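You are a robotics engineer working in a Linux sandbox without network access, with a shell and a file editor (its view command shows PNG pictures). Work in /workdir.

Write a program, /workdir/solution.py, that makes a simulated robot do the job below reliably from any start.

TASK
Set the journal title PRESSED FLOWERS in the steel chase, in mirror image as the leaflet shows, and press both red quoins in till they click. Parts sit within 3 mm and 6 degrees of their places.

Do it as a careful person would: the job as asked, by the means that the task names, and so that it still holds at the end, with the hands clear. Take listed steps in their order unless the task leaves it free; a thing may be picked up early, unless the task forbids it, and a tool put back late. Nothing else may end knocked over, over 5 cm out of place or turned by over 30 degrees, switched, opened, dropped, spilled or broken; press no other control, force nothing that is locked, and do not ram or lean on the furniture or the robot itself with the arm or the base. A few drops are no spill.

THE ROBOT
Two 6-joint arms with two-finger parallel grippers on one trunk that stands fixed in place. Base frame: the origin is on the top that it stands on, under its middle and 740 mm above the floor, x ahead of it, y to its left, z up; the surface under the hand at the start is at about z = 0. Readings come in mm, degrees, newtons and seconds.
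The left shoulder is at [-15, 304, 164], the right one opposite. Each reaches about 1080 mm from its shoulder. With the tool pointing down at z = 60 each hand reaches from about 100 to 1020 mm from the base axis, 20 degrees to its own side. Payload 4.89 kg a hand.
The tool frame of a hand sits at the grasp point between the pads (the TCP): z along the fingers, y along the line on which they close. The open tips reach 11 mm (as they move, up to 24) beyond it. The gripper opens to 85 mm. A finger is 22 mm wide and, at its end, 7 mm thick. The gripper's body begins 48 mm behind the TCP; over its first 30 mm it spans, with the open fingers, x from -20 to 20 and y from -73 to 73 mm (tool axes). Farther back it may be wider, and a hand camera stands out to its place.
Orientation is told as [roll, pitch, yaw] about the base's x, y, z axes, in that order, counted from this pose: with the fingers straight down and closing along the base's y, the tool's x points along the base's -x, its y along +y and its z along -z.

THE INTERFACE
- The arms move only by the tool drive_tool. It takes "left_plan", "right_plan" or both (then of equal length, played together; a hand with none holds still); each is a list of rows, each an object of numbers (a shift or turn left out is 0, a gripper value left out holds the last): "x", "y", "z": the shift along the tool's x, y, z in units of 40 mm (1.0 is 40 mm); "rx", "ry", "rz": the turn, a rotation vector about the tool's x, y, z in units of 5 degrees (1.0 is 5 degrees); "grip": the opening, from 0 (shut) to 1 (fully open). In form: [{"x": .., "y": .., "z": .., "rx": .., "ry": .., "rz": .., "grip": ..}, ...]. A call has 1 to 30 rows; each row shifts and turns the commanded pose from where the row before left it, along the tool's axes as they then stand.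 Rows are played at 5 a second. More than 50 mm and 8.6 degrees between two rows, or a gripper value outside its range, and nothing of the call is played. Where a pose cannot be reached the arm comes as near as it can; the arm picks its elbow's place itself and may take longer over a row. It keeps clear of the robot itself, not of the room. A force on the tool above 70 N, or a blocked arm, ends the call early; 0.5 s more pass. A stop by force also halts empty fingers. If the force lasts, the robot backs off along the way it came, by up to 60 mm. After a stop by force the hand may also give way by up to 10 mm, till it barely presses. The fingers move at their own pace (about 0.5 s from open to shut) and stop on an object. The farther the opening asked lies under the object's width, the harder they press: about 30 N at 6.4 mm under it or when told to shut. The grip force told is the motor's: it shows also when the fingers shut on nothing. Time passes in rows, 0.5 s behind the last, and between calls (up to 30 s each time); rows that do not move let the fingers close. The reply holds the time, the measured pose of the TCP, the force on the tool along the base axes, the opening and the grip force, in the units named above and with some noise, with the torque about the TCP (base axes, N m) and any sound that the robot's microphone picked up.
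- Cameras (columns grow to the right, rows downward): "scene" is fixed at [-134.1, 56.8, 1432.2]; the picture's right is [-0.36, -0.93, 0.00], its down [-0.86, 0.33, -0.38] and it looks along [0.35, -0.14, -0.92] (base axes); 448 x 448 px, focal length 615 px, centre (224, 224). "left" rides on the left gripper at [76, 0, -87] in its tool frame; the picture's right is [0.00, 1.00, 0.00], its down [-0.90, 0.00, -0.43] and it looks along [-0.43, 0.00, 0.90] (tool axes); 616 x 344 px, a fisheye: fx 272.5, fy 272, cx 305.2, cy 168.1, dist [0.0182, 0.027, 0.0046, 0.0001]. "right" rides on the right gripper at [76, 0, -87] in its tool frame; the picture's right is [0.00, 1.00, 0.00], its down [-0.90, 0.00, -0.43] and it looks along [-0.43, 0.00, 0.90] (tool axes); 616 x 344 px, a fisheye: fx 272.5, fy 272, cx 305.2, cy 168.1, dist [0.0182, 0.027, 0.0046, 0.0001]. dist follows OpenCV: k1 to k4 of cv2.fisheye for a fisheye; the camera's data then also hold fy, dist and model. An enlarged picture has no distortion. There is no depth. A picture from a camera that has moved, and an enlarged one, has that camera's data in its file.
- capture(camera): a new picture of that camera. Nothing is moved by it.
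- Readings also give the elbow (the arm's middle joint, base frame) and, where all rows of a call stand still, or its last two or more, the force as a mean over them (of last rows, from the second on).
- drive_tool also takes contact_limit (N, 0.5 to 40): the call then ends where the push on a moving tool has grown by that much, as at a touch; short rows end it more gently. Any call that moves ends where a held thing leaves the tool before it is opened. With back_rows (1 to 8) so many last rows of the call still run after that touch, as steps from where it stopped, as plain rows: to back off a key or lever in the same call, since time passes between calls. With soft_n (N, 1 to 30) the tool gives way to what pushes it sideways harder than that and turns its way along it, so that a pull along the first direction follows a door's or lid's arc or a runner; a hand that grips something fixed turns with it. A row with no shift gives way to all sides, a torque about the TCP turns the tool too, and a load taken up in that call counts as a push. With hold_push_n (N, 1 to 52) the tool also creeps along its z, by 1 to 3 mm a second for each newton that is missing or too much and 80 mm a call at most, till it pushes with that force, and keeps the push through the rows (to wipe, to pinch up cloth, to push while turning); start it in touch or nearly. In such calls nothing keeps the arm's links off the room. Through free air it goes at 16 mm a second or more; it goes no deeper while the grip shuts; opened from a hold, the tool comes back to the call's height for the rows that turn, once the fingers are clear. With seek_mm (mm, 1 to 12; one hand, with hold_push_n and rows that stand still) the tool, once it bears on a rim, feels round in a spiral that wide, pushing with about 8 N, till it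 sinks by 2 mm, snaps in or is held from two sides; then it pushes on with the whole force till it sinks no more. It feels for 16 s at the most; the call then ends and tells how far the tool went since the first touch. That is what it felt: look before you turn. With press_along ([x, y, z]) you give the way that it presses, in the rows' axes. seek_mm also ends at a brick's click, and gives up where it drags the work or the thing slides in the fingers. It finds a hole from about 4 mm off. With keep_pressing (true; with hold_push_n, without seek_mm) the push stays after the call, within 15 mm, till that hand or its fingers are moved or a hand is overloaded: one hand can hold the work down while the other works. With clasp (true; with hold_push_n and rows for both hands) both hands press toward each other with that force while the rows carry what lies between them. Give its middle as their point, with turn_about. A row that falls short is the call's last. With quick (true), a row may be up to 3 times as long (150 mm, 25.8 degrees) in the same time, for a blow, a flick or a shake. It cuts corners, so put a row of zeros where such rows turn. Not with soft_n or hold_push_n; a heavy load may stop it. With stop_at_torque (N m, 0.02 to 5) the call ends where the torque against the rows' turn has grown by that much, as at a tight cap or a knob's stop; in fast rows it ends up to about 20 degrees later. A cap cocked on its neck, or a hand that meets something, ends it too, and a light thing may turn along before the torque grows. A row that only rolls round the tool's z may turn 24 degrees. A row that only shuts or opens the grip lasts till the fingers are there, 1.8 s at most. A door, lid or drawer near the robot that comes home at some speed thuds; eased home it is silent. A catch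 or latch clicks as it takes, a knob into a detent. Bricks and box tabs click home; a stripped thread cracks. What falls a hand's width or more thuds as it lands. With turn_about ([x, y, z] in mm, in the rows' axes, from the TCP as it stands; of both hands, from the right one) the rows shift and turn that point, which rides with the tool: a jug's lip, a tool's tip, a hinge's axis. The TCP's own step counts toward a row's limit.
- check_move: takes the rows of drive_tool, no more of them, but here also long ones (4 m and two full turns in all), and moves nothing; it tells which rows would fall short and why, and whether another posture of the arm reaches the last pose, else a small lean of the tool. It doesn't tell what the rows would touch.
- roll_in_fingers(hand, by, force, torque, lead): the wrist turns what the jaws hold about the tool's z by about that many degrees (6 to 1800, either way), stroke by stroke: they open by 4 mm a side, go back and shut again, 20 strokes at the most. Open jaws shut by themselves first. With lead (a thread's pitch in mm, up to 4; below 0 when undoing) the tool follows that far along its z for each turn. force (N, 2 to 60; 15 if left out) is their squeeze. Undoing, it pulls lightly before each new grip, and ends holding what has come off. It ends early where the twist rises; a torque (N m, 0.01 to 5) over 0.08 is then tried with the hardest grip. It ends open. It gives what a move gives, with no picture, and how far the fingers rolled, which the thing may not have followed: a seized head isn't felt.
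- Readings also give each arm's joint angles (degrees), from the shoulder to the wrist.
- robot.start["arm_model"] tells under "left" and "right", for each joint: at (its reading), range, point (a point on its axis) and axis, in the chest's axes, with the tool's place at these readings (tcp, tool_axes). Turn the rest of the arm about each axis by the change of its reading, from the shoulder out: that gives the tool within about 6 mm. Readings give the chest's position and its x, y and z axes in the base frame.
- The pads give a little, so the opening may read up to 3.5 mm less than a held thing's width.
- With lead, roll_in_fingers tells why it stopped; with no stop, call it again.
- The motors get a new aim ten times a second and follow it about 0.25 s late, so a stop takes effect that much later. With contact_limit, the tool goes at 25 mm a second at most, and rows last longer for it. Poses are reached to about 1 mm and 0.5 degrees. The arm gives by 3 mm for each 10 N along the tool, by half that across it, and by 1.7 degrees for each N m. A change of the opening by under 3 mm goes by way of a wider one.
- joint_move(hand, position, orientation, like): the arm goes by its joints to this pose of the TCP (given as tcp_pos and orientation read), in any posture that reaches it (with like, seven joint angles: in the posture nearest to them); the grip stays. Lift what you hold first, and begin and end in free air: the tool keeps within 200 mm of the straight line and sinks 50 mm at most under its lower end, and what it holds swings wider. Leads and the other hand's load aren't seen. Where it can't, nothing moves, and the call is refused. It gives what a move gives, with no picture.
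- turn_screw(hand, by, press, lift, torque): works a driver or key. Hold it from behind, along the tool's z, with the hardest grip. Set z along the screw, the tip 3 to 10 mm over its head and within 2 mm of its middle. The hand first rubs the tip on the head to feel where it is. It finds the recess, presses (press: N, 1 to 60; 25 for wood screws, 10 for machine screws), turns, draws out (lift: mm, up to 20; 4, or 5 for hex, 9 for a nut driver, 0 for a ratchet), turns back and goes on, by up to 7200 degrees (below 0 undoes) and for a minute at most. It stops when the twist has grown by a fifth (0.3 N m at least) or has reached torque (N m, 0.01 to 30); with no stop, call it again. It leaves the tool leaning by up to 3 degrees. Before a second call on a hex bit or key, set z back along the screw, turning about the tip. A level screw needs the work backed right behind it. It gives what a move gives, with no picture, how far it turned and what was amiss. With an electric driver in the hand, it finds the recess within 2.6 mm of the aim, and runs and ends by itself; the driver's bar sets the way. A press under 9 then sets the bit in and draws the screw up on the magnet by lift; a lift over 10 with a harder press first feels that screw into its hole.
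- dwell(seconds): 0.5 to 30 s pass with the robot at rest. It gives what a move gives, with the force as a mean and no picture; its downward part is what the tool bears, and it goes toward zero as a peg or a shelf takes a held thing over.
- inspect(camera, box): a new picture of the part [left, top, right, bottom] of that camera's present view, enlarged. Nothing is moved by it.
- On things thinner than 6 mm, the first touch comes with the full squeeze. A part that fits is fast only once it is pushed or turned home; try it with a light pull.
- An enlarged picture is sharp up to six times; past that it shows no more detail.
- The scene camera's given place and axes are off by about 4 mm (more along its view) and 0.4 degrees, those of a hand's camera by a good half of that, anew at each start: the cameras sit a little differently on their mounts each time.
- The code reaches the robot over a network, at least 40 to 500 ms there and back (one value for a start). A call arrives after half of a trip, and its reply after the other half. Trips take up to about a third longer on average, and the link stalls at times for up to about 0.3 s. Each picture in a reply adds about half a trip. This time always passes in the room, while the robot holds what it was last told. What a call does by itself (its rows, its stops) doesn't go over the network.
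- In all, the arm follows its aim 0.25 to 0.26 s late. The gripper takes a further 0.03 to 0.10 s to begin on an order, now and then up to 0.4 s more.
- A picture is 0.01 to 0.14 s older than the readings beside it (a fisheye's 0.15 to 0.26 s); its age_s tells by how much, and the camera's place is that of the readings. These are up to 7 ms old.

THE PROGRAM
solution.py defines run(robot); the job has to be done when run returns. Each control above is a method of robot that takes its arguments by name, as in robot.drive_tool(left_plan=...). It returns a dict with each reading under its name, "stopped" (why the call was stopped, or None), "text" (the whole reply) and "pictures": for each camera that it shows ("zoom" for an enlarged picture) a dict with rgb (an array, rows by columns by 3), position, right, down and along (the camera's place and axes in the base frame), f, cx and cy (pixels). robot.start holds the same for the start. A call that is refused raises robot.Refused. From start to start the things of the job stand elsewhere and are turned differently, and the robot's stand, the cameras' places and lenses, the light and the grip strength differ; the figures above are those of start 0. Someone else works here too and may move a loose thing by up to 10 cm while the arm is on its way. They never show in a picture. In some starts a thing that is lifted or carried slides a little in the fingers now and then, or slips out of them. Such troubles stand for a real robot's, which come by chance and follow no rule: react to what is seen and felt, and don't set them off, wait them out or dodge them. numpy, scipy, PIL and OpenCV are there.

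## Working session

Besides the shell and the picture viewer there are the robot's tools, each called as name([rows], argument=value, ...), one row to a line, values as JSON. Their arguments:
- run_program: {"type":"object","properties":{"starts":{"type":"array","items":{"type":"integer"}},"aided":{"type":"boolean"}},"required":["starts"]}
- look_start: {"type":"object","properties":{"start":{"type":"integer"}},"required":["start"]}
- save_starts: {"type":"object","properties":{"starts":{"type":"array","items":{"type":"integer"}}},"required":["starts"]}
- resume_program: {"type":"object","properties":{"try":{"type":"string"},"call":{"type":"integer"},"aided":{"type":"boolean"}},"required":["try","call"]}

Start 0 reads:
time: 0.0
left_tcp_pos: [474.6, -8.6, 271.6]
left_orientation: [0.0, 0.0, 0.1]
left_ft_force: [0.7, 0.4, 0.0]
left_moment: [0.0, 0.0, 0.0]
left_opening: 85.0
left_grip_force: 0.1
left_joint angles: [33.0, 12.8, 0.0, 86.7, 99.5, 90.0, 33.0]
left_elbow: [134.7, 357.7, 579.3]
right_tcp_pos: [530.0, -557.8, 343.4]
right_orientation: [0.0, -0.1, 0.0]
right_ft_force: [0.0, 0.2, -0.6]
right_moment: [0.03, 0.0, 0.0]
right_opening: 85.0
right_grip_force: 0.0
right_joint angles: [-32.3, -2.9, 0.0, 93.4, 90.5, 90.0, -32.3]
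right_elbow: [45.1, -403.6, 589.1]
chest position: [0.1, -0.1, 164.1]
chest axes: [[1.0, 0.0004, 0.0], [-0.0004, 1.0, 0.0], [0.0, 0.0, 1.0]]
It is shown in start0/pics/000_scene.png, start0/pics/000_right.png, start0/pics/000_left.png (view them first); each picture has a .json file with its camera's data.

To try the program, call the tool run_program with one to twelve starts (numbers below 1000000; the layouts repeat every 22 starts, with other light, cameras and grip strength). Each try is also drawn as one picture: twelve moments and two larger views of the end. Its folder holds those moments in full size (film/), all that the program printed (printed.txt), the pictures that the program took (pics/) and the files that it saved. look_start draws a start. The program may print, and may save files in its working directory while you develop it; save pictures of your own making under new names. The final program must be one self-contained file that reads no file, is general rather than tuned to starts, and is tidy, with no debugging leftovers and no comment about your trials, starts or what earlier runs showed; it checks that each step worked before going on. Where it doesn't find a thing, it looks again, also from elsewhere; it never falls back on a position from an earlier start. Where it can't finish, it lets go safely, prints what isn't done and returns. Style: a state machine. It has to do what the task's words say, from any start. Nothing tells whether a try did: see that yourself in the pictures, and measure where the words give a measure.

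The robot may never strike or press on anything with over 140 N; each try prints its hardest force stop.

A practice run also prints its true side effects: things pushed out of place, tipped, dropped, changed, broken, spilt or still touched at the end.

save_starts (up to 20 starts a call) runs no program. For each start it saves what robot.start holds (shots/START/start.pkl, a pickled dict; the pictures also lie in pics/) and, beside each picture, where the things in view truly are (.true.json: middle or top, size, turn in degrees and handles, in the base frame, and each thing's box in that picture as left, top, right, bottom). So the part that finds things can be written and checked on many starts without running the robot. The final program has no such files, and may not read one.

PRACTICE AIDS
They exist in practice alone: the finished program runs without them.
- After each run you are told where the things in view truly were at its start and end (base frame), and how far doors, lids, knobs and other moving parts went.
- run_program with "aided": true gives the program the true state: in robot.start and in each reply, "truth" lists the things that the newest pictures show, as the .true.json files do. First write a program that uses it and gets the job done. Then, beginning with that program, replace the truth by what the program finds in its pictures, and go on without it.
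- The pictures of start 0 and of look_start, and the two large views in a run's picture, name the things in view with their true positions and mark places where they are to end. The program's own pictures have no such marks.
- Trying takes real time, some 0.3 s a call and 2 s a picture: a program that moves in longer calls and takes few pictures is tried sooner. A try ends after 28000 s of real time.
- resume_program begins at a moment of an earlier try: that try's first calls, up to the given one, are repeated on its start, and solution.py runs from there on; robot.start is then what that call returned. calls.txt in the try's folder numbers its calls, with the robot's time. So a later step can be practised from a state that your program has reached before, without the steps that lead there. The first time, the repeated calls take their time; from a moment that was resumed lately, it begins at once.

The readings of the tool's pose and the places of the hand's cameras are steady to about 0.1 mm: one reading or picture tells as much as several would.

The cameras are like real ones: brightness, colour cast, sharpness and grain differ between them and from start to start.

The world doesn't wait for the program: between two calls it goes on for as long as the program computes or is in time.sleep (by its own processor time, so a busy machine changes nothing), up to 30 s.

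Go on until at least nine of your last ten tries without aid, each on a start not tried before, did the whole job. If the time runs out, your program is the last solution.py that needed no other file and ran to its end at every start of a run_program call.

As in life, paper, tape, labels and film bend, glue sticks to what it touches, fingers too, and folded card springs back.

```bash
cd /workdir; ls -laR . | head -50; for f in start0/pics/*.json; do echo $f; cat $f; echo; done; nproc; python3 -V
```

```text
.:
total 16
drwxr-xr-x  4 agent agent 4096 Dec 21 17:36 .
drwxr-xr-x 22 root  root  4096 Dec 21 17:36 ..
drwxr-xr-x  2 agent agent 4096 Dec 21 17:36 pics
drwxr-xr-x  3 agent agent 4096 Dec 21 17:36 start0

./pics:
total 8
drwxr-xr-x 2 agent agent 4096 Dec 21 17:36 .
drwxr-xr-x 4 agent agent 4096 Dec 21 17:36 ..

./start0:
total 12
drwxr-xr-x 3 agent agent 4096 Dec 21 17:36 .
drwxr-xr-x 4 agent agent 4096 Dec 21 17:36 ..
drwxr-xr-x 2 agent agent 4096 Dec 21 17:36 pics

./start0/pics:
total 900
drwxr-xr-x 2 agent agent   4096 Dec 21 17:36 .
drwxr-xr-x 3 agent agent   4096 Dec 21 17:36 ..
-rw-r--r-- 1 agent agent    263 Jan  1  1970 000_left.json
-rw-r--r-- 1 agent agent 300776 Jan  1  1970 000_left.png
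-rw-r--r-- 1 agent agent    269 Jan  1  1970 000_right.json
-rw-r--r-- 1 agent agent 268853 Jan  1  1970 000_right.png
-rw-r--r-- 1 agent agent    197 Jan  1  1970 000_scene.json
-rw-r--r-- 1 agent agent 327130 Jan  1  1970 000_scene.png
start0/pics/000_left.json
{"position": [398.5, -9.1, 359.3], "right": [-0.0025, 1.0, -0.0011], "down": [0.9018, 0.0027, 0.4322], "along": [0.4322, 0.0, -0.9018], "f": 272.5, "cx": 305.2, "cy": 168.1, "fy": 272.0, "dist": [0.0182, 0.027, 0.0046, 0.0001], "model": "fisheye", "age_s": 0.249}
start0/pics/000_right.json
{"position": [453.0, -557.9, 430.7], "right": [-0.0019, 1.0, -0.0011], "down": [0.9012, 0.0022, 0.4334], "along": [0.4334, -0.0002, -0.9012], "f": 272.5, "cx": 305.2, "cy": 168.1, "fy": 272.0, "dist": [0.0182, 0.027, 0.0046, 0.0001], "model": "fisheye", "age_s": 0.158}
start0/pics/000_scene.json
{"position": [-134.1, 56.8, 1432.2], "right": [-0.3617, -0.9323, 0.0], "down": [-0.8621, 0.3345, -0.3806], "along": [0.3548, -0.1377, -0.9247], "f": 615.4, "cx": 224.0, "cy": 224.0, "age_s": 0.064}
2
Python 3.13.15
```

View /workdir/start0/pics/000_scene.png

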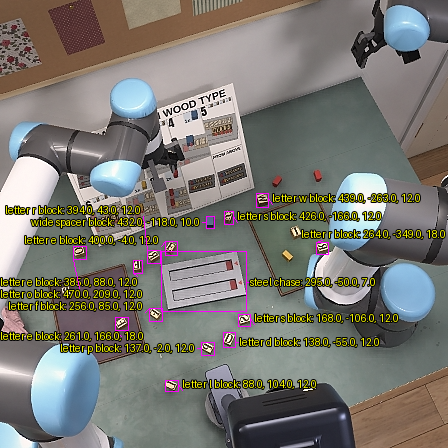

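View /workdir/start0/pics/000_left.png

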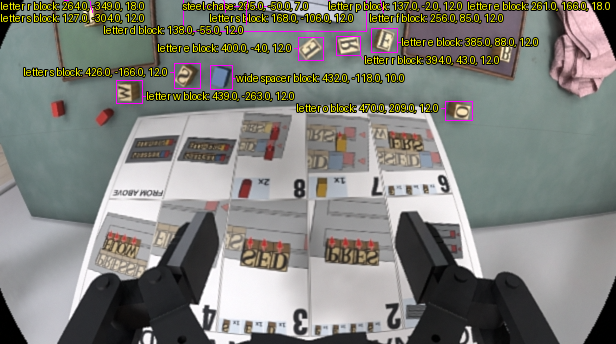

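View /workdir/start0/pics/000_right.png

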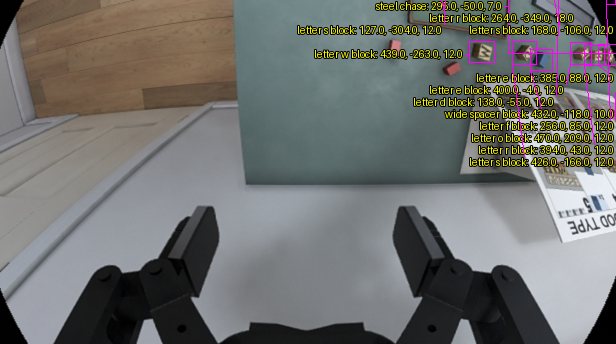

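save_starts(starts=[0,1,2,3,4,5,6,7,8,9,10,11])

```text
shots/0: start.pkl, pics/000_scene.true.json, pics/000_right.true.json, pics/000_left.true.json
shots/1: start.pkl, pics/000_scene.true.json, pics/000_right.true.json, pics/000_left.true.json
shots/2: start.pkl, pics/000_scene.true.json, pics/000_right.true.json, pics/000_left.true.json
shots/3: start.pkl, pics/000_scene.true.json, pics/000_right.true.json, pics/000_left.true.json
shots/4: start.pkl, pics/000_scene.true.json, pics/000_right.true.json, pics/000_left.true.json
shots/5: start.pkl, pics/000_scene.true.json, pics/000_right.true.json, pics/000_left.true.json
shots/6: start.pkl, pics/000_scene.true.json, pics/000_right.true.json, pics/000_left.true.json
shots/7: start.pkl, pics/000_scene.true.json, pics/000_right.true.json, pics/000_left.true.json
shots/8: start.pkl, pics/000_scene.true.json, pics/000_right.true.json, pics/000_left.true.json
shots/9: start.pkl, pics/000_scene.true.json, pics/000_right.true.json, pics/000_left.true.json
shots/10: start.pkl, pics/000_scene.true.json, pics/000_right.true.json, pics/000_left.true.json
shots/11: start.pkl, pics/000_scene.true.json, pics/000_right.true.json, pics/000_left.true.json
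```

look_start(start=1)

```text
time: 0.0
left_tcp_pos: [388.2, -9.8, 339.2]
left_orientation: [0.0, 0.0, 0.0]
left_ft_force: [-0.3, 0.2, 0.6]
left_moment: [0.01, 0.04, 0.0]
left_opening: 85.2
left_grip_force: 0.1
left_joint angles: [38.3, 4.3, 0.0, 86.7, 91.0, 90.0, 38.3]
left_elbow: [78.4, 397.0, 590.8]
right_tcp_pos: [462.8, -566.8, 310.9]
right_orientation: [0.0, -0.1, 0.0]
right_ft_force: [0.2, -1.0, 0.9]
right_moment: [0.01, 0.02, 0.03]
right_opening: 85.2
right_grip_force: 0.1
right_joint angles: [-38.3, -11.5, 0.0, 105.6, 94.2, 89.9, -38.3]
right_elbow: [-4.1, -361.0, 580.5]
chest position: [0.2, -0.0, 163.9]
chest axes: [[1.0, 0.0004, 0.0], [-0.0004, 1.0, 0.0], [0.0, 0.0, 1.0]]
pictures: runs/002_start1/pics/000_scene.png, runs/002_start1/pics/000_right.png, runs/002_start1/pics/000_left.png
```

```bash
cd /workdir; ls -R shots/0; for f in shots/0/pics/*.true.json; do echo $f; cat $f; echo; done; python3 -c "
import pickle
d=pickle.load(open('shots/0/start.pkl','rb'))
for k,v in d.items():
    if k=='pictures':
        for c,p in v.items(): print(c,{a:(b.shape if hasattr(b,'shape') and b.ndim>1 else b) for a,b in p.items()})
    else: print(k,v)
"
```

```text
shots/0:
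pics
start.pkl

shots/0/pics:
000_left.json
000_left.png
000_left.true.json
000_right.json
000_right.png
000_right.true.json
000_scene.json
000_scene.png
000_scene.true.json
shots/0/pics/000_left.true.json
{"time_s": 0.0, "things": [{"name": "steel chase", "centre": [295.0, -50.0, 7.0], "size": [190.0, 112.0, 13.0], "yaw": 80.0, "tilt": 0, "foot_top_z": [0.0, 13.0], "box": [183, -86, 366, 31]}, {"name": "letter p block", "centre": [137.0, -2.0, 12.0], "size": [17.0, 24.0, 23.0], "yaw": -50.0, "tilt": 0, "foot_top_z": [0.0, 23.0], "box": [299, -163, 324, -133]}, {"name": "letter r block", "centre": [264.0, -349.0, 18.0], "size": [18.0, 24.0, 23.0], "yaw": 176.0, "tilt": 0, "foot_top_z": [6.0, 29.0], "box": [51, -34, 86, -2]}, {"name": "letter e block", "centre": [385.0, 88.0, 12.0], "size": [16.0, 24.0, 23.0], "yaw": -105.0, "tilt": 0, "foot_top_z": [0.0, 23.0], "box": [371, 28, 397, 52]}, {"name": "letter s block", "centre": [168.0, -106.0, 12.0], "size": [16.0, 24.0, 23.0], "yaw": -3.0, "tilt": 0, "foot_top_z": [0.0, 23.0], "box": [209, -135, 242, -108]}, {"name": "letter s block", "centre": [127.0, -304.0, 12.0], "size": [16.0, 24.0, 23.0], "yaw": 174.0, "tilt": 0, "foot_top_z": [0.0, 23.0], "box": [68, -133, 116, -94]}, {"name": "letter e block", "centre": [400.0, -4.0, 12.0], "size": [16.0, 24.0, 23.0], "yaw": 38.0, "tilt": 0, "foot_top_z": [0.0, 23.0], "box": [298, 37, 323, 60]}, {"name": "letter d block", "centre": [138.0, -55.0, 12.0], "size": [19.0, 24.0, 23.0], "yaw": 43.0, "tilt": 0, "foot_top_z": [0.0, 23.0], "box": [250, -162, 283, -129]}, {"name": "wide spacer block", "centre": [432.0, -118.0, 10.0], "size": [18.0, 24.0, 20.0], "yaw": -111.0, "tilt": 0, "foot_top_z": [0.0, 20.0], "box": [210, 65, 232, 89]}, {"name": "letter f block", "centre": [256.0, 85.0,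 12.0], "size": [16.0, 24.0, 23.0], "yaw": -56.0, "tilt": 0, "foot_top_z": [0.0, 23.0], "box": [369, -75, 398, -44]}, {"name": "letter l block", "centre": [88.0, 104.0, 12.0], "size": [15.0, 24.0, 23.0], "yaw": -46.0, "tilt": 0, "foot_top_z": [0.0, 23.0]}, {"name": "letter o block", "centre": [470.0, 209.0, 12.0], "size": [20.0, 24.0, 23.0], "yaw": 178.0, "tilt": 0, "foot_top_z": [0.0, 23.0], "box": [445, 101, 472, 120]}, {"name": "letter w block", "centre": [439.0, -263.0, 12.0], "size": [24.0, 24.0, 23.0], "yaw": 173.0, "tilt": 0, "foot_top_z": [0.0, 23.0], "box": [116, 80, 142, 103]}, {"name": "letter e block", "centre": [261.0, 166.0, 18.0], "size": [16.0, 24.0, 23.0], "yaw": -168.0, "tilt": 0, "foot_top_z": [6.0, 29.0], "box": [429, -62, 463, -33]}, {"name": "letter r block", "centre": [394.0, 43.0, 12.0], "size": [18.0, 24.0, 23.0], "yaw": -168.0, "tilt": 0, "foot_top_z": [0.0, 23.0], "box": [336, 36, 360, 55]}, {"name": "letter s block", "centre": [426.0, -166.0, 12.0], "size": [16.0, 24.0, 23.0], "yaw": 52.0, "tilt": 0, "foot_top_z": [0.0, 23.0], "box": [174, 63, 200, 88]}]}
shots/0/pics/000_right.true.json
{"time_s": 0.0, "things": [{"name": "steel chase", "centre": [295.0, -50.0, 7.0], "size": [190.0, 112.0, 13.0], "yaw": 80.0, "tilt": 0, "foot_top_z": [0.0, 13.0], "box": [508, -67, 624, 53]}, {"name": "letter p block", "centre": [137.0, -2.0, 12.0], "size": [17.0, 24.0, 23.0], "yaw": -50.0, "tilt": 0, "foot_top_z": [0.0, 23.0]}, {"name": "letter r block", "centre": [264.0, -349.0, 18.0], "size": [18.0, 24.0, 23.0], "yaw": 176.0, "tilt": 0, "foot_top_z": [6.0, 29.0], "box": [429, -75, 460, -50]}, {"name": "letter e block", "centre": [385.0, 88.0, 12.0], "size": [16.0, 24.0, 23.0], "yaw": -105.0, "tilt": 0, "foot_top_z": [0.0, 23.0], "box": [598, 44, 617, 65]},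 {"name": "letter s block", "centre": [168.0, -106.0, 12.0], "size": [16.0, 24.0, 23.0], "yaw": -3.0, "tilt": 0, "foot_top_z": [0.0, 23.0], "box": [541, -94, 577, -61]}, {"name": "letter s block", "centre": [127.0, -304.0, 12.0], "size": [16.0, 24.0, 23.0], "yaw": 174.0, "tilt": 0, "foot_top_z": [0.0, 23.0], "box": [448, -147, 486, -117]}, {"name": "letter e block", "centre": [400.0, -4.0, 12.0], "size": [16.0, 24.0, 23.0], "yaw": 38.0, "tilt": 0, "foot_top_z": [0.0, 23.0], "box": [570, 42, 591, 64]}, {"name": "letter d block", "centre": [138.0, -55.0, 12.0], "size": [19.0, 24.0, 23.0], "yaw": 43.0, "tilt": 0, "foot_top_z": [0.0, 23.0], "box": [560, -100, 590, -66]}, {"name": "wide spacer block", "centre": [432.0, -118.0, 10.0], "size": [18.0, 24.0, 20.0], "yaw": -111.0, "tilt": 0, "foot_top_z": [0.0, 20.0], "box": [530, 49, 552, 70]}, {"name": "letter f block", "centre": [256.0, 85.0, 12.0], "size": [16.0, 24.0, 23.0], "yaw": -56.0, "tilt": 0, "foot_top_z": [0.0, 23.0], "box": [606, -13, 615, 4]}, {"name": "letter l block", "centre": [88.0, 104.0, 12.0], "size": [15.0, 24.0, 23.0], "yaw": -46.0, "tilt": 0, "foot_top_z": [0.0, 23.0]}, {"name": "letter o block", "centre": [470.0, 209.0, 12.0], "size": [20.0, 24.0, 23.0], "yaw": 178.0, "tilt": 0, "foot_top_z": [0.0, 23.0], "box": [615, 92, 632, 106]}, {"name": "letter w block", "centre": [439.0, -263.0, 12.0], "size": [24.0, 24.0, 23.0], "yaw": 173.0, "tilt": 0, "foot_top_z": [0.0, 23.0], "box": [469, 41, 494, 62]}, {"name": "letter e block", "centre": [261.0, 166.0, 18.0], "size": [16.0, 24.0, 23.0], "yaw": -168.0, "tilt": 0, "foot_top_z": [6.0, 29.0]}, {"name": "letter r block", "centre": [394.0, 43.0, 12.0], "size": [18.0, 24.0, 23.0], "yaw": -168.0, "tilt": 0, "foot_top_z": [0.0, 23.0], "box": [584, 45, 604, 65]}, {"name":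 "letter s block", "centre": [426.0, -166.0, 12.0], "size": [16.0, 24.0, 23.0], "yaw": 52.0, "tilt": 0, "foot_top_z": [0.0, 23.0], "box": [512, 41, 536, 64]}]}
shots/0/pics/000_scene.true.json
{"time_s": 0.0, "things": [{"name": "steel chase", "centre": [295.0, -50.0, 7.0], "size": [190.0, 112.0, 13.0], "yaw": 80.0, "tilt": 0, "foot_top_z": [0.0, 13.0], "box": [161, 251, 246, 311]}, {"name": "letter p block", "centre": [137.0, -2.0, 12.0], "size": [17.0, 24.0, 23.0], "yaw": -50.0, "tilt": 0, "foot_top_z": [0.0, 23.0], "box": [201, 342, 214, 355]}, {"name": "letter r block", "centre": [264.0, -349.0, 18.0], "size": [18.0, 24.0, 23.0], "yaw": 176.0, "tilt": 0, "foot_top_z": [6.0, 29.0], "box": [316, 242, 328, 254]}, {"name": "letter e block", "centre": [385.0, 88.0, 12.0], "size": [16.0, 24.0, 23.0], "yaw": -105.0, "tilt": 0, "foot_top_z": [0.0, 23.0], "box": [133, 260, 142, 273]}, {"name": "letter s block", "centre": [168.0, -106.0, 12.0], "size": [16.0, 24.0, 23.0], "yaw": -3.0, "tilt": 0, "foot_top_z": [0.0, 23.0], "box": [238, 314, 250, 326]}, {"name": "letter s block", "centre": [127.0, -304.0, 12.0], "size": [16.0, 24.0, 23.0], "yaw": 174.0, "tilt": 0, "foot_top_z": [0.0, 23.0]}, {"name": "letter e block", "centre": [400.0, -4.0, 12.0], "size": [16.0, 24.0, 23.0], "yaw": 38.0, "tilt": 0, "foot_top_z": [0.0, 23.0], "box": [165, 241, 177, 255]}, {"name": "letter d block", "centre": [138.0, -55.0, 12.0], "size": [19.0, 24.0, 23.0], "yaw": 43.0, "tilt": 0, "foot_top_z": [0.0, 23.0], "box": [223, 332, 235, 347]}, {"name": "wide spacer block", "centre": [432.0, -118.0, 10.0], "size": [18.0, 24.0, 20.0], "yaw": -111.0, "tilt": 0, "foot_top_z": [0.0, 20.0], "box": [206, 216, 214, 228]}, {"name": "letter f block", "centre": [256.0, 85.0, 12.0], "size": [16.0, 24.0, 23.0], "yaw":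 -56.0, "tilt": 0, "foot_top_z": [0.0, 23.0], "box": [149, 308, 162, 321]}, {"name": "letter l block", "centre": [88.0, 104.0, 12.0], "size": [15.0, 24.0, 23.0], "yaw": -46.0, "tilt": 0, "foot_top_z": [0.0, 23.0], "box": [165, 380, 178, 391]}, {"name": "letter o block", "centre": [470.0, 209.0, 12.0], "size": [20.0, 24.0, 23.0], "yaw": 178.0, "tilt": 0, "foot_top_z": [0.0, 23.0], "box": [73, 246, 86, 259]}, {"name": "letter w block", "centre": [439.0, -263.0, 12.0], "size": [24.0, 24.0, 23.0], "yaw": 173.0, "tilt": 0, "foot_top_z": [0.0, 23.0], "box": [256, 193, 268, 207]}, {"name": "letter e block", "centre": [261.0, 166.0, 18.0], "size": [16.0, 24.0, 23.0], "yaw": -168.0, "tilt": 0, "foot_top_z": [6.0, 29.0], "box": [115, 317, 128, 330]}, {"name": "letter r block", "centre": [394.0, 43.0, 12.0], "size": [18.0, 24.0, 23.0], "yaw": -168.0, "tilt": 0, "foot_top_z": [0.0, 23.0], "box": [147, 250, 160, 263]}, {"name": "letter s block", "centre": [426.0, -166.0, 12.0], "size": [16.0, 24.0, 23.0], "yaw": 52.0, "tilt": 0, "foot_top_z": [0.0, 23.0], "box": [224, 211, 233, 224]}]}
stopped None
text time: 0.0
left_tcp_pos: [474.6, -8.6, 271.6]
left_orientation: [0.0, 0.0, 0.1]
left_ft_force: [0.7, 0.4, 0.0]
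left_moment: [0.0, 0.0, 0.0]
left_opening: 85.0
left_grip_force: 0.1
left_joint angles: [33.0, 12.8, 0.0, 86.7, 99.5, 90.0, 33.0]
left_elbow: [134.7, 357.7, 579.3]
right_tcp_pos: [530.0, -557.8, 343.4]
right_orientation: [0.0, -0.1, 0.0]
right_ft_force: [0.0, 0.2, -0.6]
right_moment: [0.03, 0.0, 0.0]
right_opening: 85.0
right_grip_force: 0.0
right_joint angles: [-32.3, -2.9, 0.0, 93.4, 90.5, 90.0, -32.3]
right_elbow: [45.1, -403.6, 589.1]
chest position: [0.1, -0.1, 164.1]
chest axes: [[1.0, 0.0004, 0.0], [-0.0004, 1.0, 0.0], [0.0, 0.0, 1.0]]
time 0.0
left_tcp_pos [474.6, -8.6, 271.6]
left_orientation [0.0, 0.0, 0.1]
left_ft_force [0.7, 0.4, 0.0]
left_moment [0.0, 0.0, 0.0]
left_opening 85.0
left_grip_force 0.1
left_joint angles [33.0, 12.8, 0.0, 86.7, 99.5, 90.0, 33.0]
left_elbow [134.7, 357.7, 579.3]
right_tcp_pos [530.0, -557.8, 343.4]
right_orientation [0.0, -0.1, 0.0]
right_ft_force [0.0, 0.2, -0.6]
right_moment [0.03, 0.0, 0.0]
right_opening 85.0
right_grip_force 0.0
right_joint angles [-32.3, -2.9, 0.0, 93.4, 90.5, 90.0, -32.3]
right_elbow [45.1, -403.6, 589.1]
chest position [0.1, -0.1, 164.1]
chest axes [[1.0, 0.0004, 0.0], [-0.0004, 1.0, 0.0], [0.0, 0.0, 1.0]]
scene {'position': array([-134.1,   56.8, 1432.2]), 'right': array([-0.3617, -0.9323,  0.    ]), 'down': array([-0.8621,  0.3345, -0.3806]), 'along': array([ 0.3548, -0.1377, -0.9247]), 'f': 615.4, 'cx': 224.0, 'cy': 224.0, 'age_s': 0.064, 'rgb': (448, 448, 3)}
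right {'position': array([ 453. , -557.9,  430.7]), 'right': array([-0.0019,  1.    , -0.0011]), 'down': array([0.9012, 0.0022, 0.4334]), 'along': array([ 4.334e-01, -2.000e-04, -9.012e-01]), 'f': 272.5, 'cx': 305.2, 'cy': 168.1, 'fy': 272.0, 'dist': array([0.0182, 0.027 , 0.0046, 0.0001]), 'model': 'fisheye', 'age_s': 0.158, 'rgb': (344, 616, 3)}
left {'position': array([398.5,  -9.1, 359.3]), 'right': array([-0.0025,  1.    , -0.0011]), 'down': array([0.9018, 0.0027, 0.4322]), 'along': array([ 0.4322,  0.    , -0.9018]), 'f': 272.5, 'cx': 305.2, 'cy': 168.1, 'fy': 272.0, 'dist': array([0.0182, 0.027 , 0.0046, 0.0001]), 'model': 'fisheye', 'age_s': 0.249, 'rgb': (344, 616, 3)}
arm_model {'left': {'at': [32.97, 12.85, 0.0, 86.67, 99.53, 89.99, 32.99], 'range': [[-170.0, 170.0], [-95.0, 112.0], [0.0, 0.0], [2.0, 164.0], [-66.0, 273.0], [-170.0, 170.0], [-175.0, 175.0]], 'point': [[60.0, 420.0, 0.0], [-15.1, 304.2, 0.0], [-15.1, 304.2, 0.0], [135.5, 362.7, 414.4], [459.8, 152.3, 349.6], [390.7, 45.8, 349.6], [474.7, -8.7, 249.6]], 'axis': [[0.0, 0.0, -1.0], [0.5441, 0.839, 0.0], [0.0, 0.0, 0.0], [0.5441, 0.839, 0.0], [-0.5441, -0.839, 0.0], [0.839, -0.5441, 0.0003], [-0.0002, 0.0003, 1.0]], 'slides': [False, False, False, False, False, False, False], 'tcp': [474.7, -8.7, 107.6], 'tool_axes': [[-1.0, -0.0005, -0.0002], [-0.0005, 1.0, -0.0003], [0.0002, -0.0003, -1.0]]}, 'right': {'at': [-32.29, -2.91, 0.0, 93.37, 90.54, 89.97, -32.29], 'range': [[-170.0, 170.0], [-95.0, 112.0], [0.0, 0.0], [2.0, 164.0], [-66.0, 273.0], [-170.0, 170.0], [-175.0, 175.0]], 'point': [[60.0, -420.0, 0.0], [133.7, -303.3, 0.0], [133.7, -303.3, 0.0], [45.5, -402.6, 424.5], [376.9, -611.9, 421.3], [444.7, -504.6, 421.3], [529.4, -558.0, 321.5]], 'axis': [[0.0, 0.0, 1.0], [0.5342, 0.8454, 0.0], [0.0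, 0.0, 0.0], [0.5342, 0.8454, 0.0], [-0.5342, -0.8454, 0.0], [-0.8454, 0.5342, -0.0014], [0.0015, -0.0003, -1.0]], 'slides': [False, False, False, False, False, False, False], 'tcp': [529.6, -558.1, 179.4], 'tool_axes': [[-1.0, 0.0, -0.0015], [0.0, 1.0, -0.0003], [0.0015, -0.0003, -1.0]]}}
```

View /workdir/runs/002_start1/pics/000_scene.png

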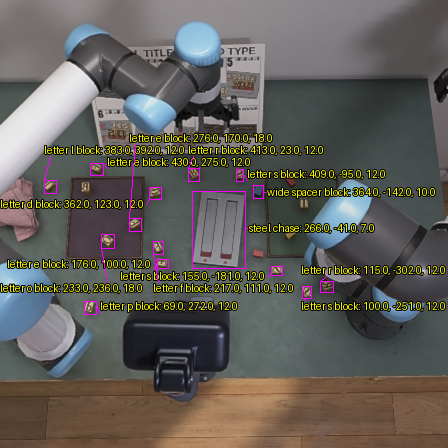

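save_starts(starts=[12,13,14,15,16,17,18,19,20,21])

```text
shots/12: start.pkl, pics/000_scene.true.json, pics/000_right.true.json, pics/000_left.true.json
shots/13: start.pkl, pics/000_scene.true.json, pics/000_right.true.json, pics/000_left.true.json
shots/14: start.pkl, pics/000_scene.true.json, pics/000_right.true.json, pics/000_left.true.json
shots/15: start.pkl, pics/000_scene.true.json, pics/000_right.true.json, pics/000_left.true.json
shots/16: start.pkl, pics/000_scene.true.json, pics/000_right.true.json, pics/000_left.true.json
shots/17: start.pkl, pics/000_scene.true.json, pics/000_right.true.json, pics/000_left.true.json
shots/18: start.pkl, pics/000_scene.true.json, pics/000_right.true.json, pics/000_left.true.json
shots/19: start.pkl, pics/000_scene.true.json, pics/000_right.true.json, pics/000_left.true.json
shots/20: start.pkl, pics/000_scene.true.json, pics/000_right.true.json, pics/000_left.true.json
shots/21: start.pkl, pics/000_scene.true.json, pics/000_right.true.json, pics/000_left.true.json
```

```bash
cd /workdir; mkdir -p dev; cat > dev/montage.py <<'E'
import pickle,cv2,numpy as np,json
ims=[]
for s in range(22):
    d=pickle.load(open(f'shots/{s}/start.pkl','rb'))
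    im=d['pictures']['scene']['rgb'][:,:,::-1].copy()
    im=cv2.resize(im,(672,672),interpolation=cv2.INTER_CUBIC)
    cv2.putText(im,str(s),(5,30),0,1,(0,255,255),2)
    ims.append(im)
    T={}
    for c in ('scene','left','right'):
        for t in json.load(open(f'shots/{s}/pics/000_{c}.true.json'))['things']:
            T[(t['name'],tuple(t['centre']))]=t
    print(s,len(T),d['left_tcp_pos'],d['right_tcp_pos'],np.round(d['pictures']['scene']['position']), d['chest position'], d['arm_model']['left']['point'][0], d['arm_model']['right']['point'][0])
    print('   ',' '.join(f"{t['name'].replace('letter ','').replace(' block','')}:{t['centre'][0]:.0f},{t['centre'][1]:.0f},{t['centre'][2]:.0f}/{t['yaw']:.0f}{'T' if t['tilt'] else ''}" for t in T.values()))
ims+= [np.zeros_like(ims[0])]*2
for k in range(4):
    g=ims[k*6:k*6+6]
    cv2.imwrite(f'dev/m{k}.png',np.vstack([np.hstack(g[:3]),np.hstack(g[3:])]))
E
python3 dev/montage.py
```

```text
0 16 [474.6, -8.6, 271.6] [530.0, -557.8, 343.4] [-134.   57. 1432.] [0.1, -0.1, 164.1] [60.0, 420.0, 0.0] [60.0, -420.0, 0.0]
    steel chase:295,-50,7/80 p:137,-2,12/-50 r:264,-349,18/176 e:385,88,12/-105 s:168,-106,12/-3 s:127,-304,12/174 e:400,-4,12/38 d:138,-55,12/43 wide spacer:432,-118,10/-111 f:256,85,12/-56 l:88,104,12/-46 o:470,209,12/178 w:439,-263,12/173 e:261,166,18/-168 r:394,43,12/-168 s:426,-166,12/52
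1 16 [388.2, -9.8, 339.2] [462.8, -566.8, 310.9] [-196.  -42. 1475.] [0.2, -0.0, 163.9] [60.0, 420.0, 0.0] [60.0, -420.0, 0.0]
    steel chase:266,-41,7/-7 p:69,272,12/76 r:115,-302,12/-169 e:430,275,12/-29 s:409,-95,12/82 s:155,-181,12/-176 e:176,100,12/-8 d:362,123,12/14 wide spacer:364,-142,10/68 f:217,111,12/-61 l:383,392,12/45 o:233,236,18/144 w:213,-397,12/127 e:276,170,18/-146 r:413,23,12/122 s:100,-251,12/-82
2 16 [560.5, 24.0, 264.5] [498.7, -564.7, 346.0] [  15. -240. 1144.] [-0.1, -0.0, 164.0] [60.0, 420.0, 0.0] [60.0, -420.0, 0.0]
    steel chase:337,-5,7/91 p:123,-14,12/116 r:351,-131,12/-108 e:134,176,12/142 s:509,-243,12/-73 s:459,-294,12/55 e:223,280,18/137 d:433,-101,12/45 wide spacer:190,89,10/71 f:437,-21,12/59 l:188,-31,12/114 o:441,247,12/-168 w:348,-426,12/-77 e:452,356,12/93 r:331,233,18/97 s:363,-297,18/20
3 16 [542.0, 144.8, 333.8] [529.6, -404.0, 340.8] [  12.   78. 1131.] [0.0, 0.0, 163.9] [60.0, 420.0, 0.0] [60.0, -420.0, 0.0]
    steel chase:300,10,7/-90 p:214,87,12/-15 r:172,42,12/73 e:430,-71,12/-57 s:110,-62,12/120 s:146,-136,12/-109 e:309,176,18/76 d:414,-18,12/-88 wide spacer:425,58,10/-146 f:283,374,12/-164 l:414,114,12/7 o:124,-10,12/1 w:223,-227,18/45 e:106,252,12/66 r:130,80,12/164 s:516,-260,12/-147
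4 16 [387.1, -32.1, 334.6] [379.7, -524.0, 316.4] [-120.   49. 1081.] [-0.1, 0.1, 164.1] [60.0, 420.0, 0.0] [60.0, -420.0, 0.0]
    steel chase:300,-90,7/-90 p:129,214,12/127 r:179,-218,12/42 e:145,42,12/-169 s:411,-130,12/-171 s:298,-280,18/62 e:63,234,12/113 d:121,124,12/-101 wide spacer:144,-17,10/-145 f:389,19,12/123 l:314,126,18/72 o:430,-75,12/-33 w:146,-280,12/0 e:474,195,12/-106 r:348,300,12/92 s:492,-485,12/83
5 16 [388.0, -20.1, 337.8] [410.1, -472.2, 293.9] [-50. 634. 432.] [-0.1, 0.1, 164.0] [60.0, 420.0, 0.0] [60.0, -420.0, 0.0]
    steel chase:195,-128,7/101 p:445,-188,12/-123 r:525,-375,12/-125 e:101,202,12/-81 s:254,-287,18/-166 s:73,-261,12/119 e:265,14,12/-30 d:386,15,12/38 wide spacer:390,-57,10/26 f:373,-154,12/16 l:347,118,18/-104 o:321,15,12/-148 w:317,-203,12/-80 e:198,44,12/-51 r:446,37,12/-18 s:443,-275,12/57
6 16 [474.8, 9.1, 271.9] [499.8, -363.2, 298.1] [ 47. 855. 551.] [0.1, -0.0, 164.1] [60.0, 420.0, 0.0] [60.0, -420.0, 0.0]
    steel chase:194,19,7/-99 p:328,80,12/173 r:215,-331,18/-19 e:374,109,12/68 s:368,-20,12/21 s:284,-350,18/163 e:425,101,12/166 d:325,29,12/163 wide spacer:513,-299,10/-54 f:445,157,12/-98 l:306,399,12/84 o:385,389,12/165 w:309,-62,12/135 e:216,197,18/-29 r:406,27,12/-52 s:430,-41,12/-155
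7 16 [541.7, 146.4, 243.9] [619.0, -389.4, 239.3] [ -34.   77. 1152.] [0.0, 0.1, 163.9] [60.0, 420.0, 0.0] [60.0, -420.0, 0.0]
    steel chase:300,10,7/-90 p:211,53,12/-101 r:500,-300,12/14 e:277,261,18/-144 s:55,-235,12/110 s:283,-400,12/-7 e:399,69,12/134 d:384,-82,12/-179 wide spacer:209,116,10/-155 f:130,259,12/-41 l:109,167,12/-4 o:121,111,12/-7 w:400,-11,12/77 e:440,35,12/164 r:365,377,12/-172 s:183,-45,12/-121
8 16 [474.3, -22.6, 240.6] [428.6, -588.6, 307.7] [ 10. 684. 486.] [0.1, -0.1, 163.9] [60.0, 420.0, 0.0] [60.0, -420.0, 0.0]
    steel chase:317,-87,7/-87 p:253,-214,12/-38 r:305,-531,12/-147 e:394,290,12/-117 s:381,-215,12/-180 s:426,-243,12/172 e:204,-135,12/86 d:440,5,12/2 wide spacer:437,-83,10/104 f:237,150,18/38 l:211,280,12/-24 o:449,109,12/-151 w:387,-424,18/-114 e:82,13,12/140 r:182,-54,12/-94 s:443,-328,8/34T
9 16 [561.1, -7.1, 308.3] [434.1, -534.8, 260.0] [ -94.  141. 1097.] [-0.1, -0.0, 163.9] [60.0, 420.0, 0.0] [60.0, -420.0, 0.0]
    steel chase:327,-88,7/-179 p:366,127,12/-17 r:274,-190,18/-109 e:162,61,12/-89 s:183,-50,12/77 s:230,-323,18/-92 e:176,4,12/69 d:322,120,12/87 wide spacer:120,-106,10/68 f:218,31,12/86 l:132,18,12/123 o:276,43,12/36 w:298,-381,12/-91 e:112,249,12/109 r:465,370,12/146 s:205,-424,12/-70
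10 16 [385.5, -47.1, 330.9] [450.7, -481.1, 243.5] [ -73.   70. 1056.] [0.1, -0.1, 164.1] [60.0, 420.0, 0.0] [60.0, -420.0, 0.0]
    steel chase:259,46,7/-91 p:42,220,12/-98 r:149,-37,12/-61 e:147,174,12/44 s:285,-372,12/115 s:394,-77,12/-157 e:387,213,12/-25 d:366,-3,12/-176 wide spacer:269,-83,10/27 f:49,160,12/-152 l:315,279,18/97 o:394,370,12/1 w:233,-215,18/145 e:301,376,18/-90 r:89,87,12/-73 s:324,-133,18/170
11 16 [561.1, 1.6, 311.9] [530.9, -541.0, 308.1] [ 71. 792. 386.] [0.1, 0.0, 164.1] [60.0, 420.0, 0.0] [60.0, -420.0, 0.0]
    steel chase:300,10,7/-90 p:441,98,12/-150 r:431,-204,12/-27 e:406,-78,12/140 s:320,-152,12/95 s:351,-412,12/130 e:225,291,18/88 d:445,156,12/-175 wide spacer:237,-131,10/176 f:407,30,12/-45 l:207,72,12/-10 o:374,133,12/47 w:257,-222,18/-60 e:442,232,12/152 r:151,22,12/72 s:448,-268,12/-125
12 16 [474.3, -20.3, 251.4] [497.1, -553.7, 264.9] [ 34. 827. 578.] [0.1, -0.1, 164.2] [60.0, 420.0, 0.0] [60.0, -420.0, 0.0]
    steel chase:268,55,7/-4 p:338,248,18/-117 r:224,-115,12/-58 e:333,390,12/-65 s:316,-108,12/99 s:248,-199,18/33 e:265,297,18/135 d:237,191,18/-13 wide spacer:204,-304,16/61 f:128,223,12/170 l:421,37,12/-68 o:135,2,12/57 w:450,-257,12/-7 e:410,-41,12/-14 r:195,-77,12/-67 s:239,-51,12/-111
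13 16 [558.5, -54.6, 311.2] [429.9, -591.2, 309.8] [-1037. -1704.  1035.] [0.1, -0.2, 164.1] [60.0, 420.0, 0.0] [60.0, -420.0, 0.0]
    steel chase:301,-88,7/96 p:432,192,12/35 r:226,-366,18/-41 e:279,294,12/95 s:317,-499,12/0 s:365,-352,18/-150 e:100,65,12/-60 d:190,12,12/-66 wide spacer:198,-35,10/-161 f:296,67,18/-1 l:227,70,18/-107 w:261,-421,18/-5 e:356,307,12/8 r:294,219,18/-43 s:443,-383,12/-27 narrow spacer:160,-212,10/-142
14 16 [518.5, 214.4, 240.3] [520.2, -210.1, 254.9] [ -38.   58. 1041.] [0.1, -0.1, 164.0] [60.0, 420.0, 0.0] [60.0, -420.0, 0.0]
    steel chase:264,63,7/-89 p:420,363,12/-95 r:435,-285,12/111 e:356,118,12/-70 s:133,-37,12/171 s:100,-150,12/-105 e:210,245,18/-173 d:208,187,12/3 wide spacer:367,-17,10/-57 f:390,173,12/-150 l:142,125,12/116 o:287,366,18/180 w:386,74,12/-51 e:176,-21,12/-13 r:332,264,18/31 s:224,-142,18/-173
15 16 [481.5, 432.1, 323.2] [474.4, -14.7, 267.7] [  29.  129. 1088.] [0.1, -0.1, 163.9] [60.0, 420.0, 0.0] [60.0, -420.0, 0.0]
    steel chase:329,77,7/-78 p:299,223,12/109 r:170,-41,12/-52 e:269,321,18/17 s:114,208,12/-155 s:221,-219,18/-140 e:219,44,12/160 d:189,189,12/-155 wide spacer:449,69,10/26 f:282,277,18/154 l:379,277,18/-48 o:413,463,12/172 w:92,-140,12/-169 e:69,259,12/84 r:435,175,12/173 s:265,-128,18/-38
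16 16 [558.3, 54.7, 270.9] [624.1, -509.8, 346.3] [ -30.   21. 1145.] [0.0, -0.1, 164.0] [60.0, 420.0, 0.0] [60.0, -420.0, 0.0]
    steel chase:199,13,7/126 p:395,160,12/-109 r:74,-204,12/17 e:313,169,12/-75 s:335,120,12/74 s:292,-404,12/-129 e:117,181,12/79 d:365,32,12/58 wide spacer:351,-72,10/77 f:425,-39,12/-161 l:403,334,18/-32 o:181,163,12/108 w:234,-167,18/80 e:427,13,12/119 r:438,146,12/165 s:434,76,12/172
17 16 [474.7, -3.1, 286.2] [536.1, -554.1, 347.4] [-42. 790. 512.] [-0.0, -0.0, 163.9] [60.0, 420.0, 0.0] [60.0, -420.0, 0.0]
    steel chase:333,-90,7/88 p:438,79,12/112 r:214,-516,12/94 e:450,21,12/34 s:442,-42,12/-24 s:440,-465,12/134 e:126,-48,12/178 d:329,107,18/57 wide spacer:202,-203,10/-90 f:154,-202,12/-6 l:159,238,12/-129 o:170,-90,12/-31 w:441,-231,12/90 e:400,314,12/-154 r:226,-108,12/5 s:436,-170,12/170
18 16 [474.6, 15.7, 282.6] [416.9, -438.6, 346.0] [  48. -111. 1070.] [0.1, -0.0, 163.9] [60.0, 420.0, 0.0] [60.0, -420.0, 0.0]
    steel chase:289,-8,7/-91 p:152,133,12/112 r:449,-47,12/174 e:440,176,12/-40 s:182,12,12/-27 s:367,-237,18/-90 e:386,68,12/-42 d:345,181,18/79 wide spacer:221,-430,10/-99 f:438,61,12/-165 l:284,242,18/-14 o:351,121,12/16 w:381,-111,12/142 e:210,281,18/-52 r:68,171,12/-138 s:136,-172,12/100
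19 16 [559.7, -36.6, 322.0] [486.5, -617.6, 290.7] [   9.   66. 1162.] [0.1, -0.0, 163.9] [60.0, 420.0, 0.0] [60.0, -420.0, 0.0]
    steel chase:300,10,7/-90 p:419,70,12/-4 r:85,-162,12/-62 e:345,201,18/-91 s:406,-28,12/-89 s:386,-79,12/-53 e:420,406,12/-132 wide spacer:241,-329,16/-8 f:291,-123,12/-163 l:368,410,12/76 o:415,11,12/163 w:212,-238,18/-51 e:216,-126,12/22 r:387,223,18/24 s:331,-184,18/44 narrow spacer:376,-370,10/115
20 16 [561.0, -8.5, 321.1] [568.2, -526.7, 322.1] [  -8.  -59. 1171.] [0.0, -0.0, 164.0] [60.0, 420.0, 0.0] [60.0, -420.0, 0.0]
    steel chase:315,-3,7/82 p:439,94,12/-141 r:74,-179,12/133 e:170,121,12/-89 s:138,-77,12/-59 s:515,-337,12/154 e:238,261,18/118 d:182,82,12/3 wide spacer:451,-269,10/4 f:311,303,18/91 l:174,28,12/157 o:463,326,12/10 w:437,-49,12/92 e:432,35,12/137 r:202,210,18/35 s:432,-110,12/26
21 16 [558.5, 53.0, 304.3] [526.7, -429.7, 245.5] [ -30.   46. 1154.] [0.0, 0.1, 164.1] [60.0, 420.0, 0.0] [60.0, -420.0, 0.0]
    steel chase:232,56,7/23 p:207,199,12/174 r:140,-192,12/29 e:441,199,12/105 s:128,-99,12/-136 s:417,10,12/87 e:447,271,12/140 d:284,477,12/-97 wide spacer:502,-146,10/43 f:392,177,12/-137 l:124,238,12/-92 o:406,128,12/-4 w:214,-299,12/-61 e:251,192,12/118 r:461,411,12/-75 s:409,51,12/127
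```

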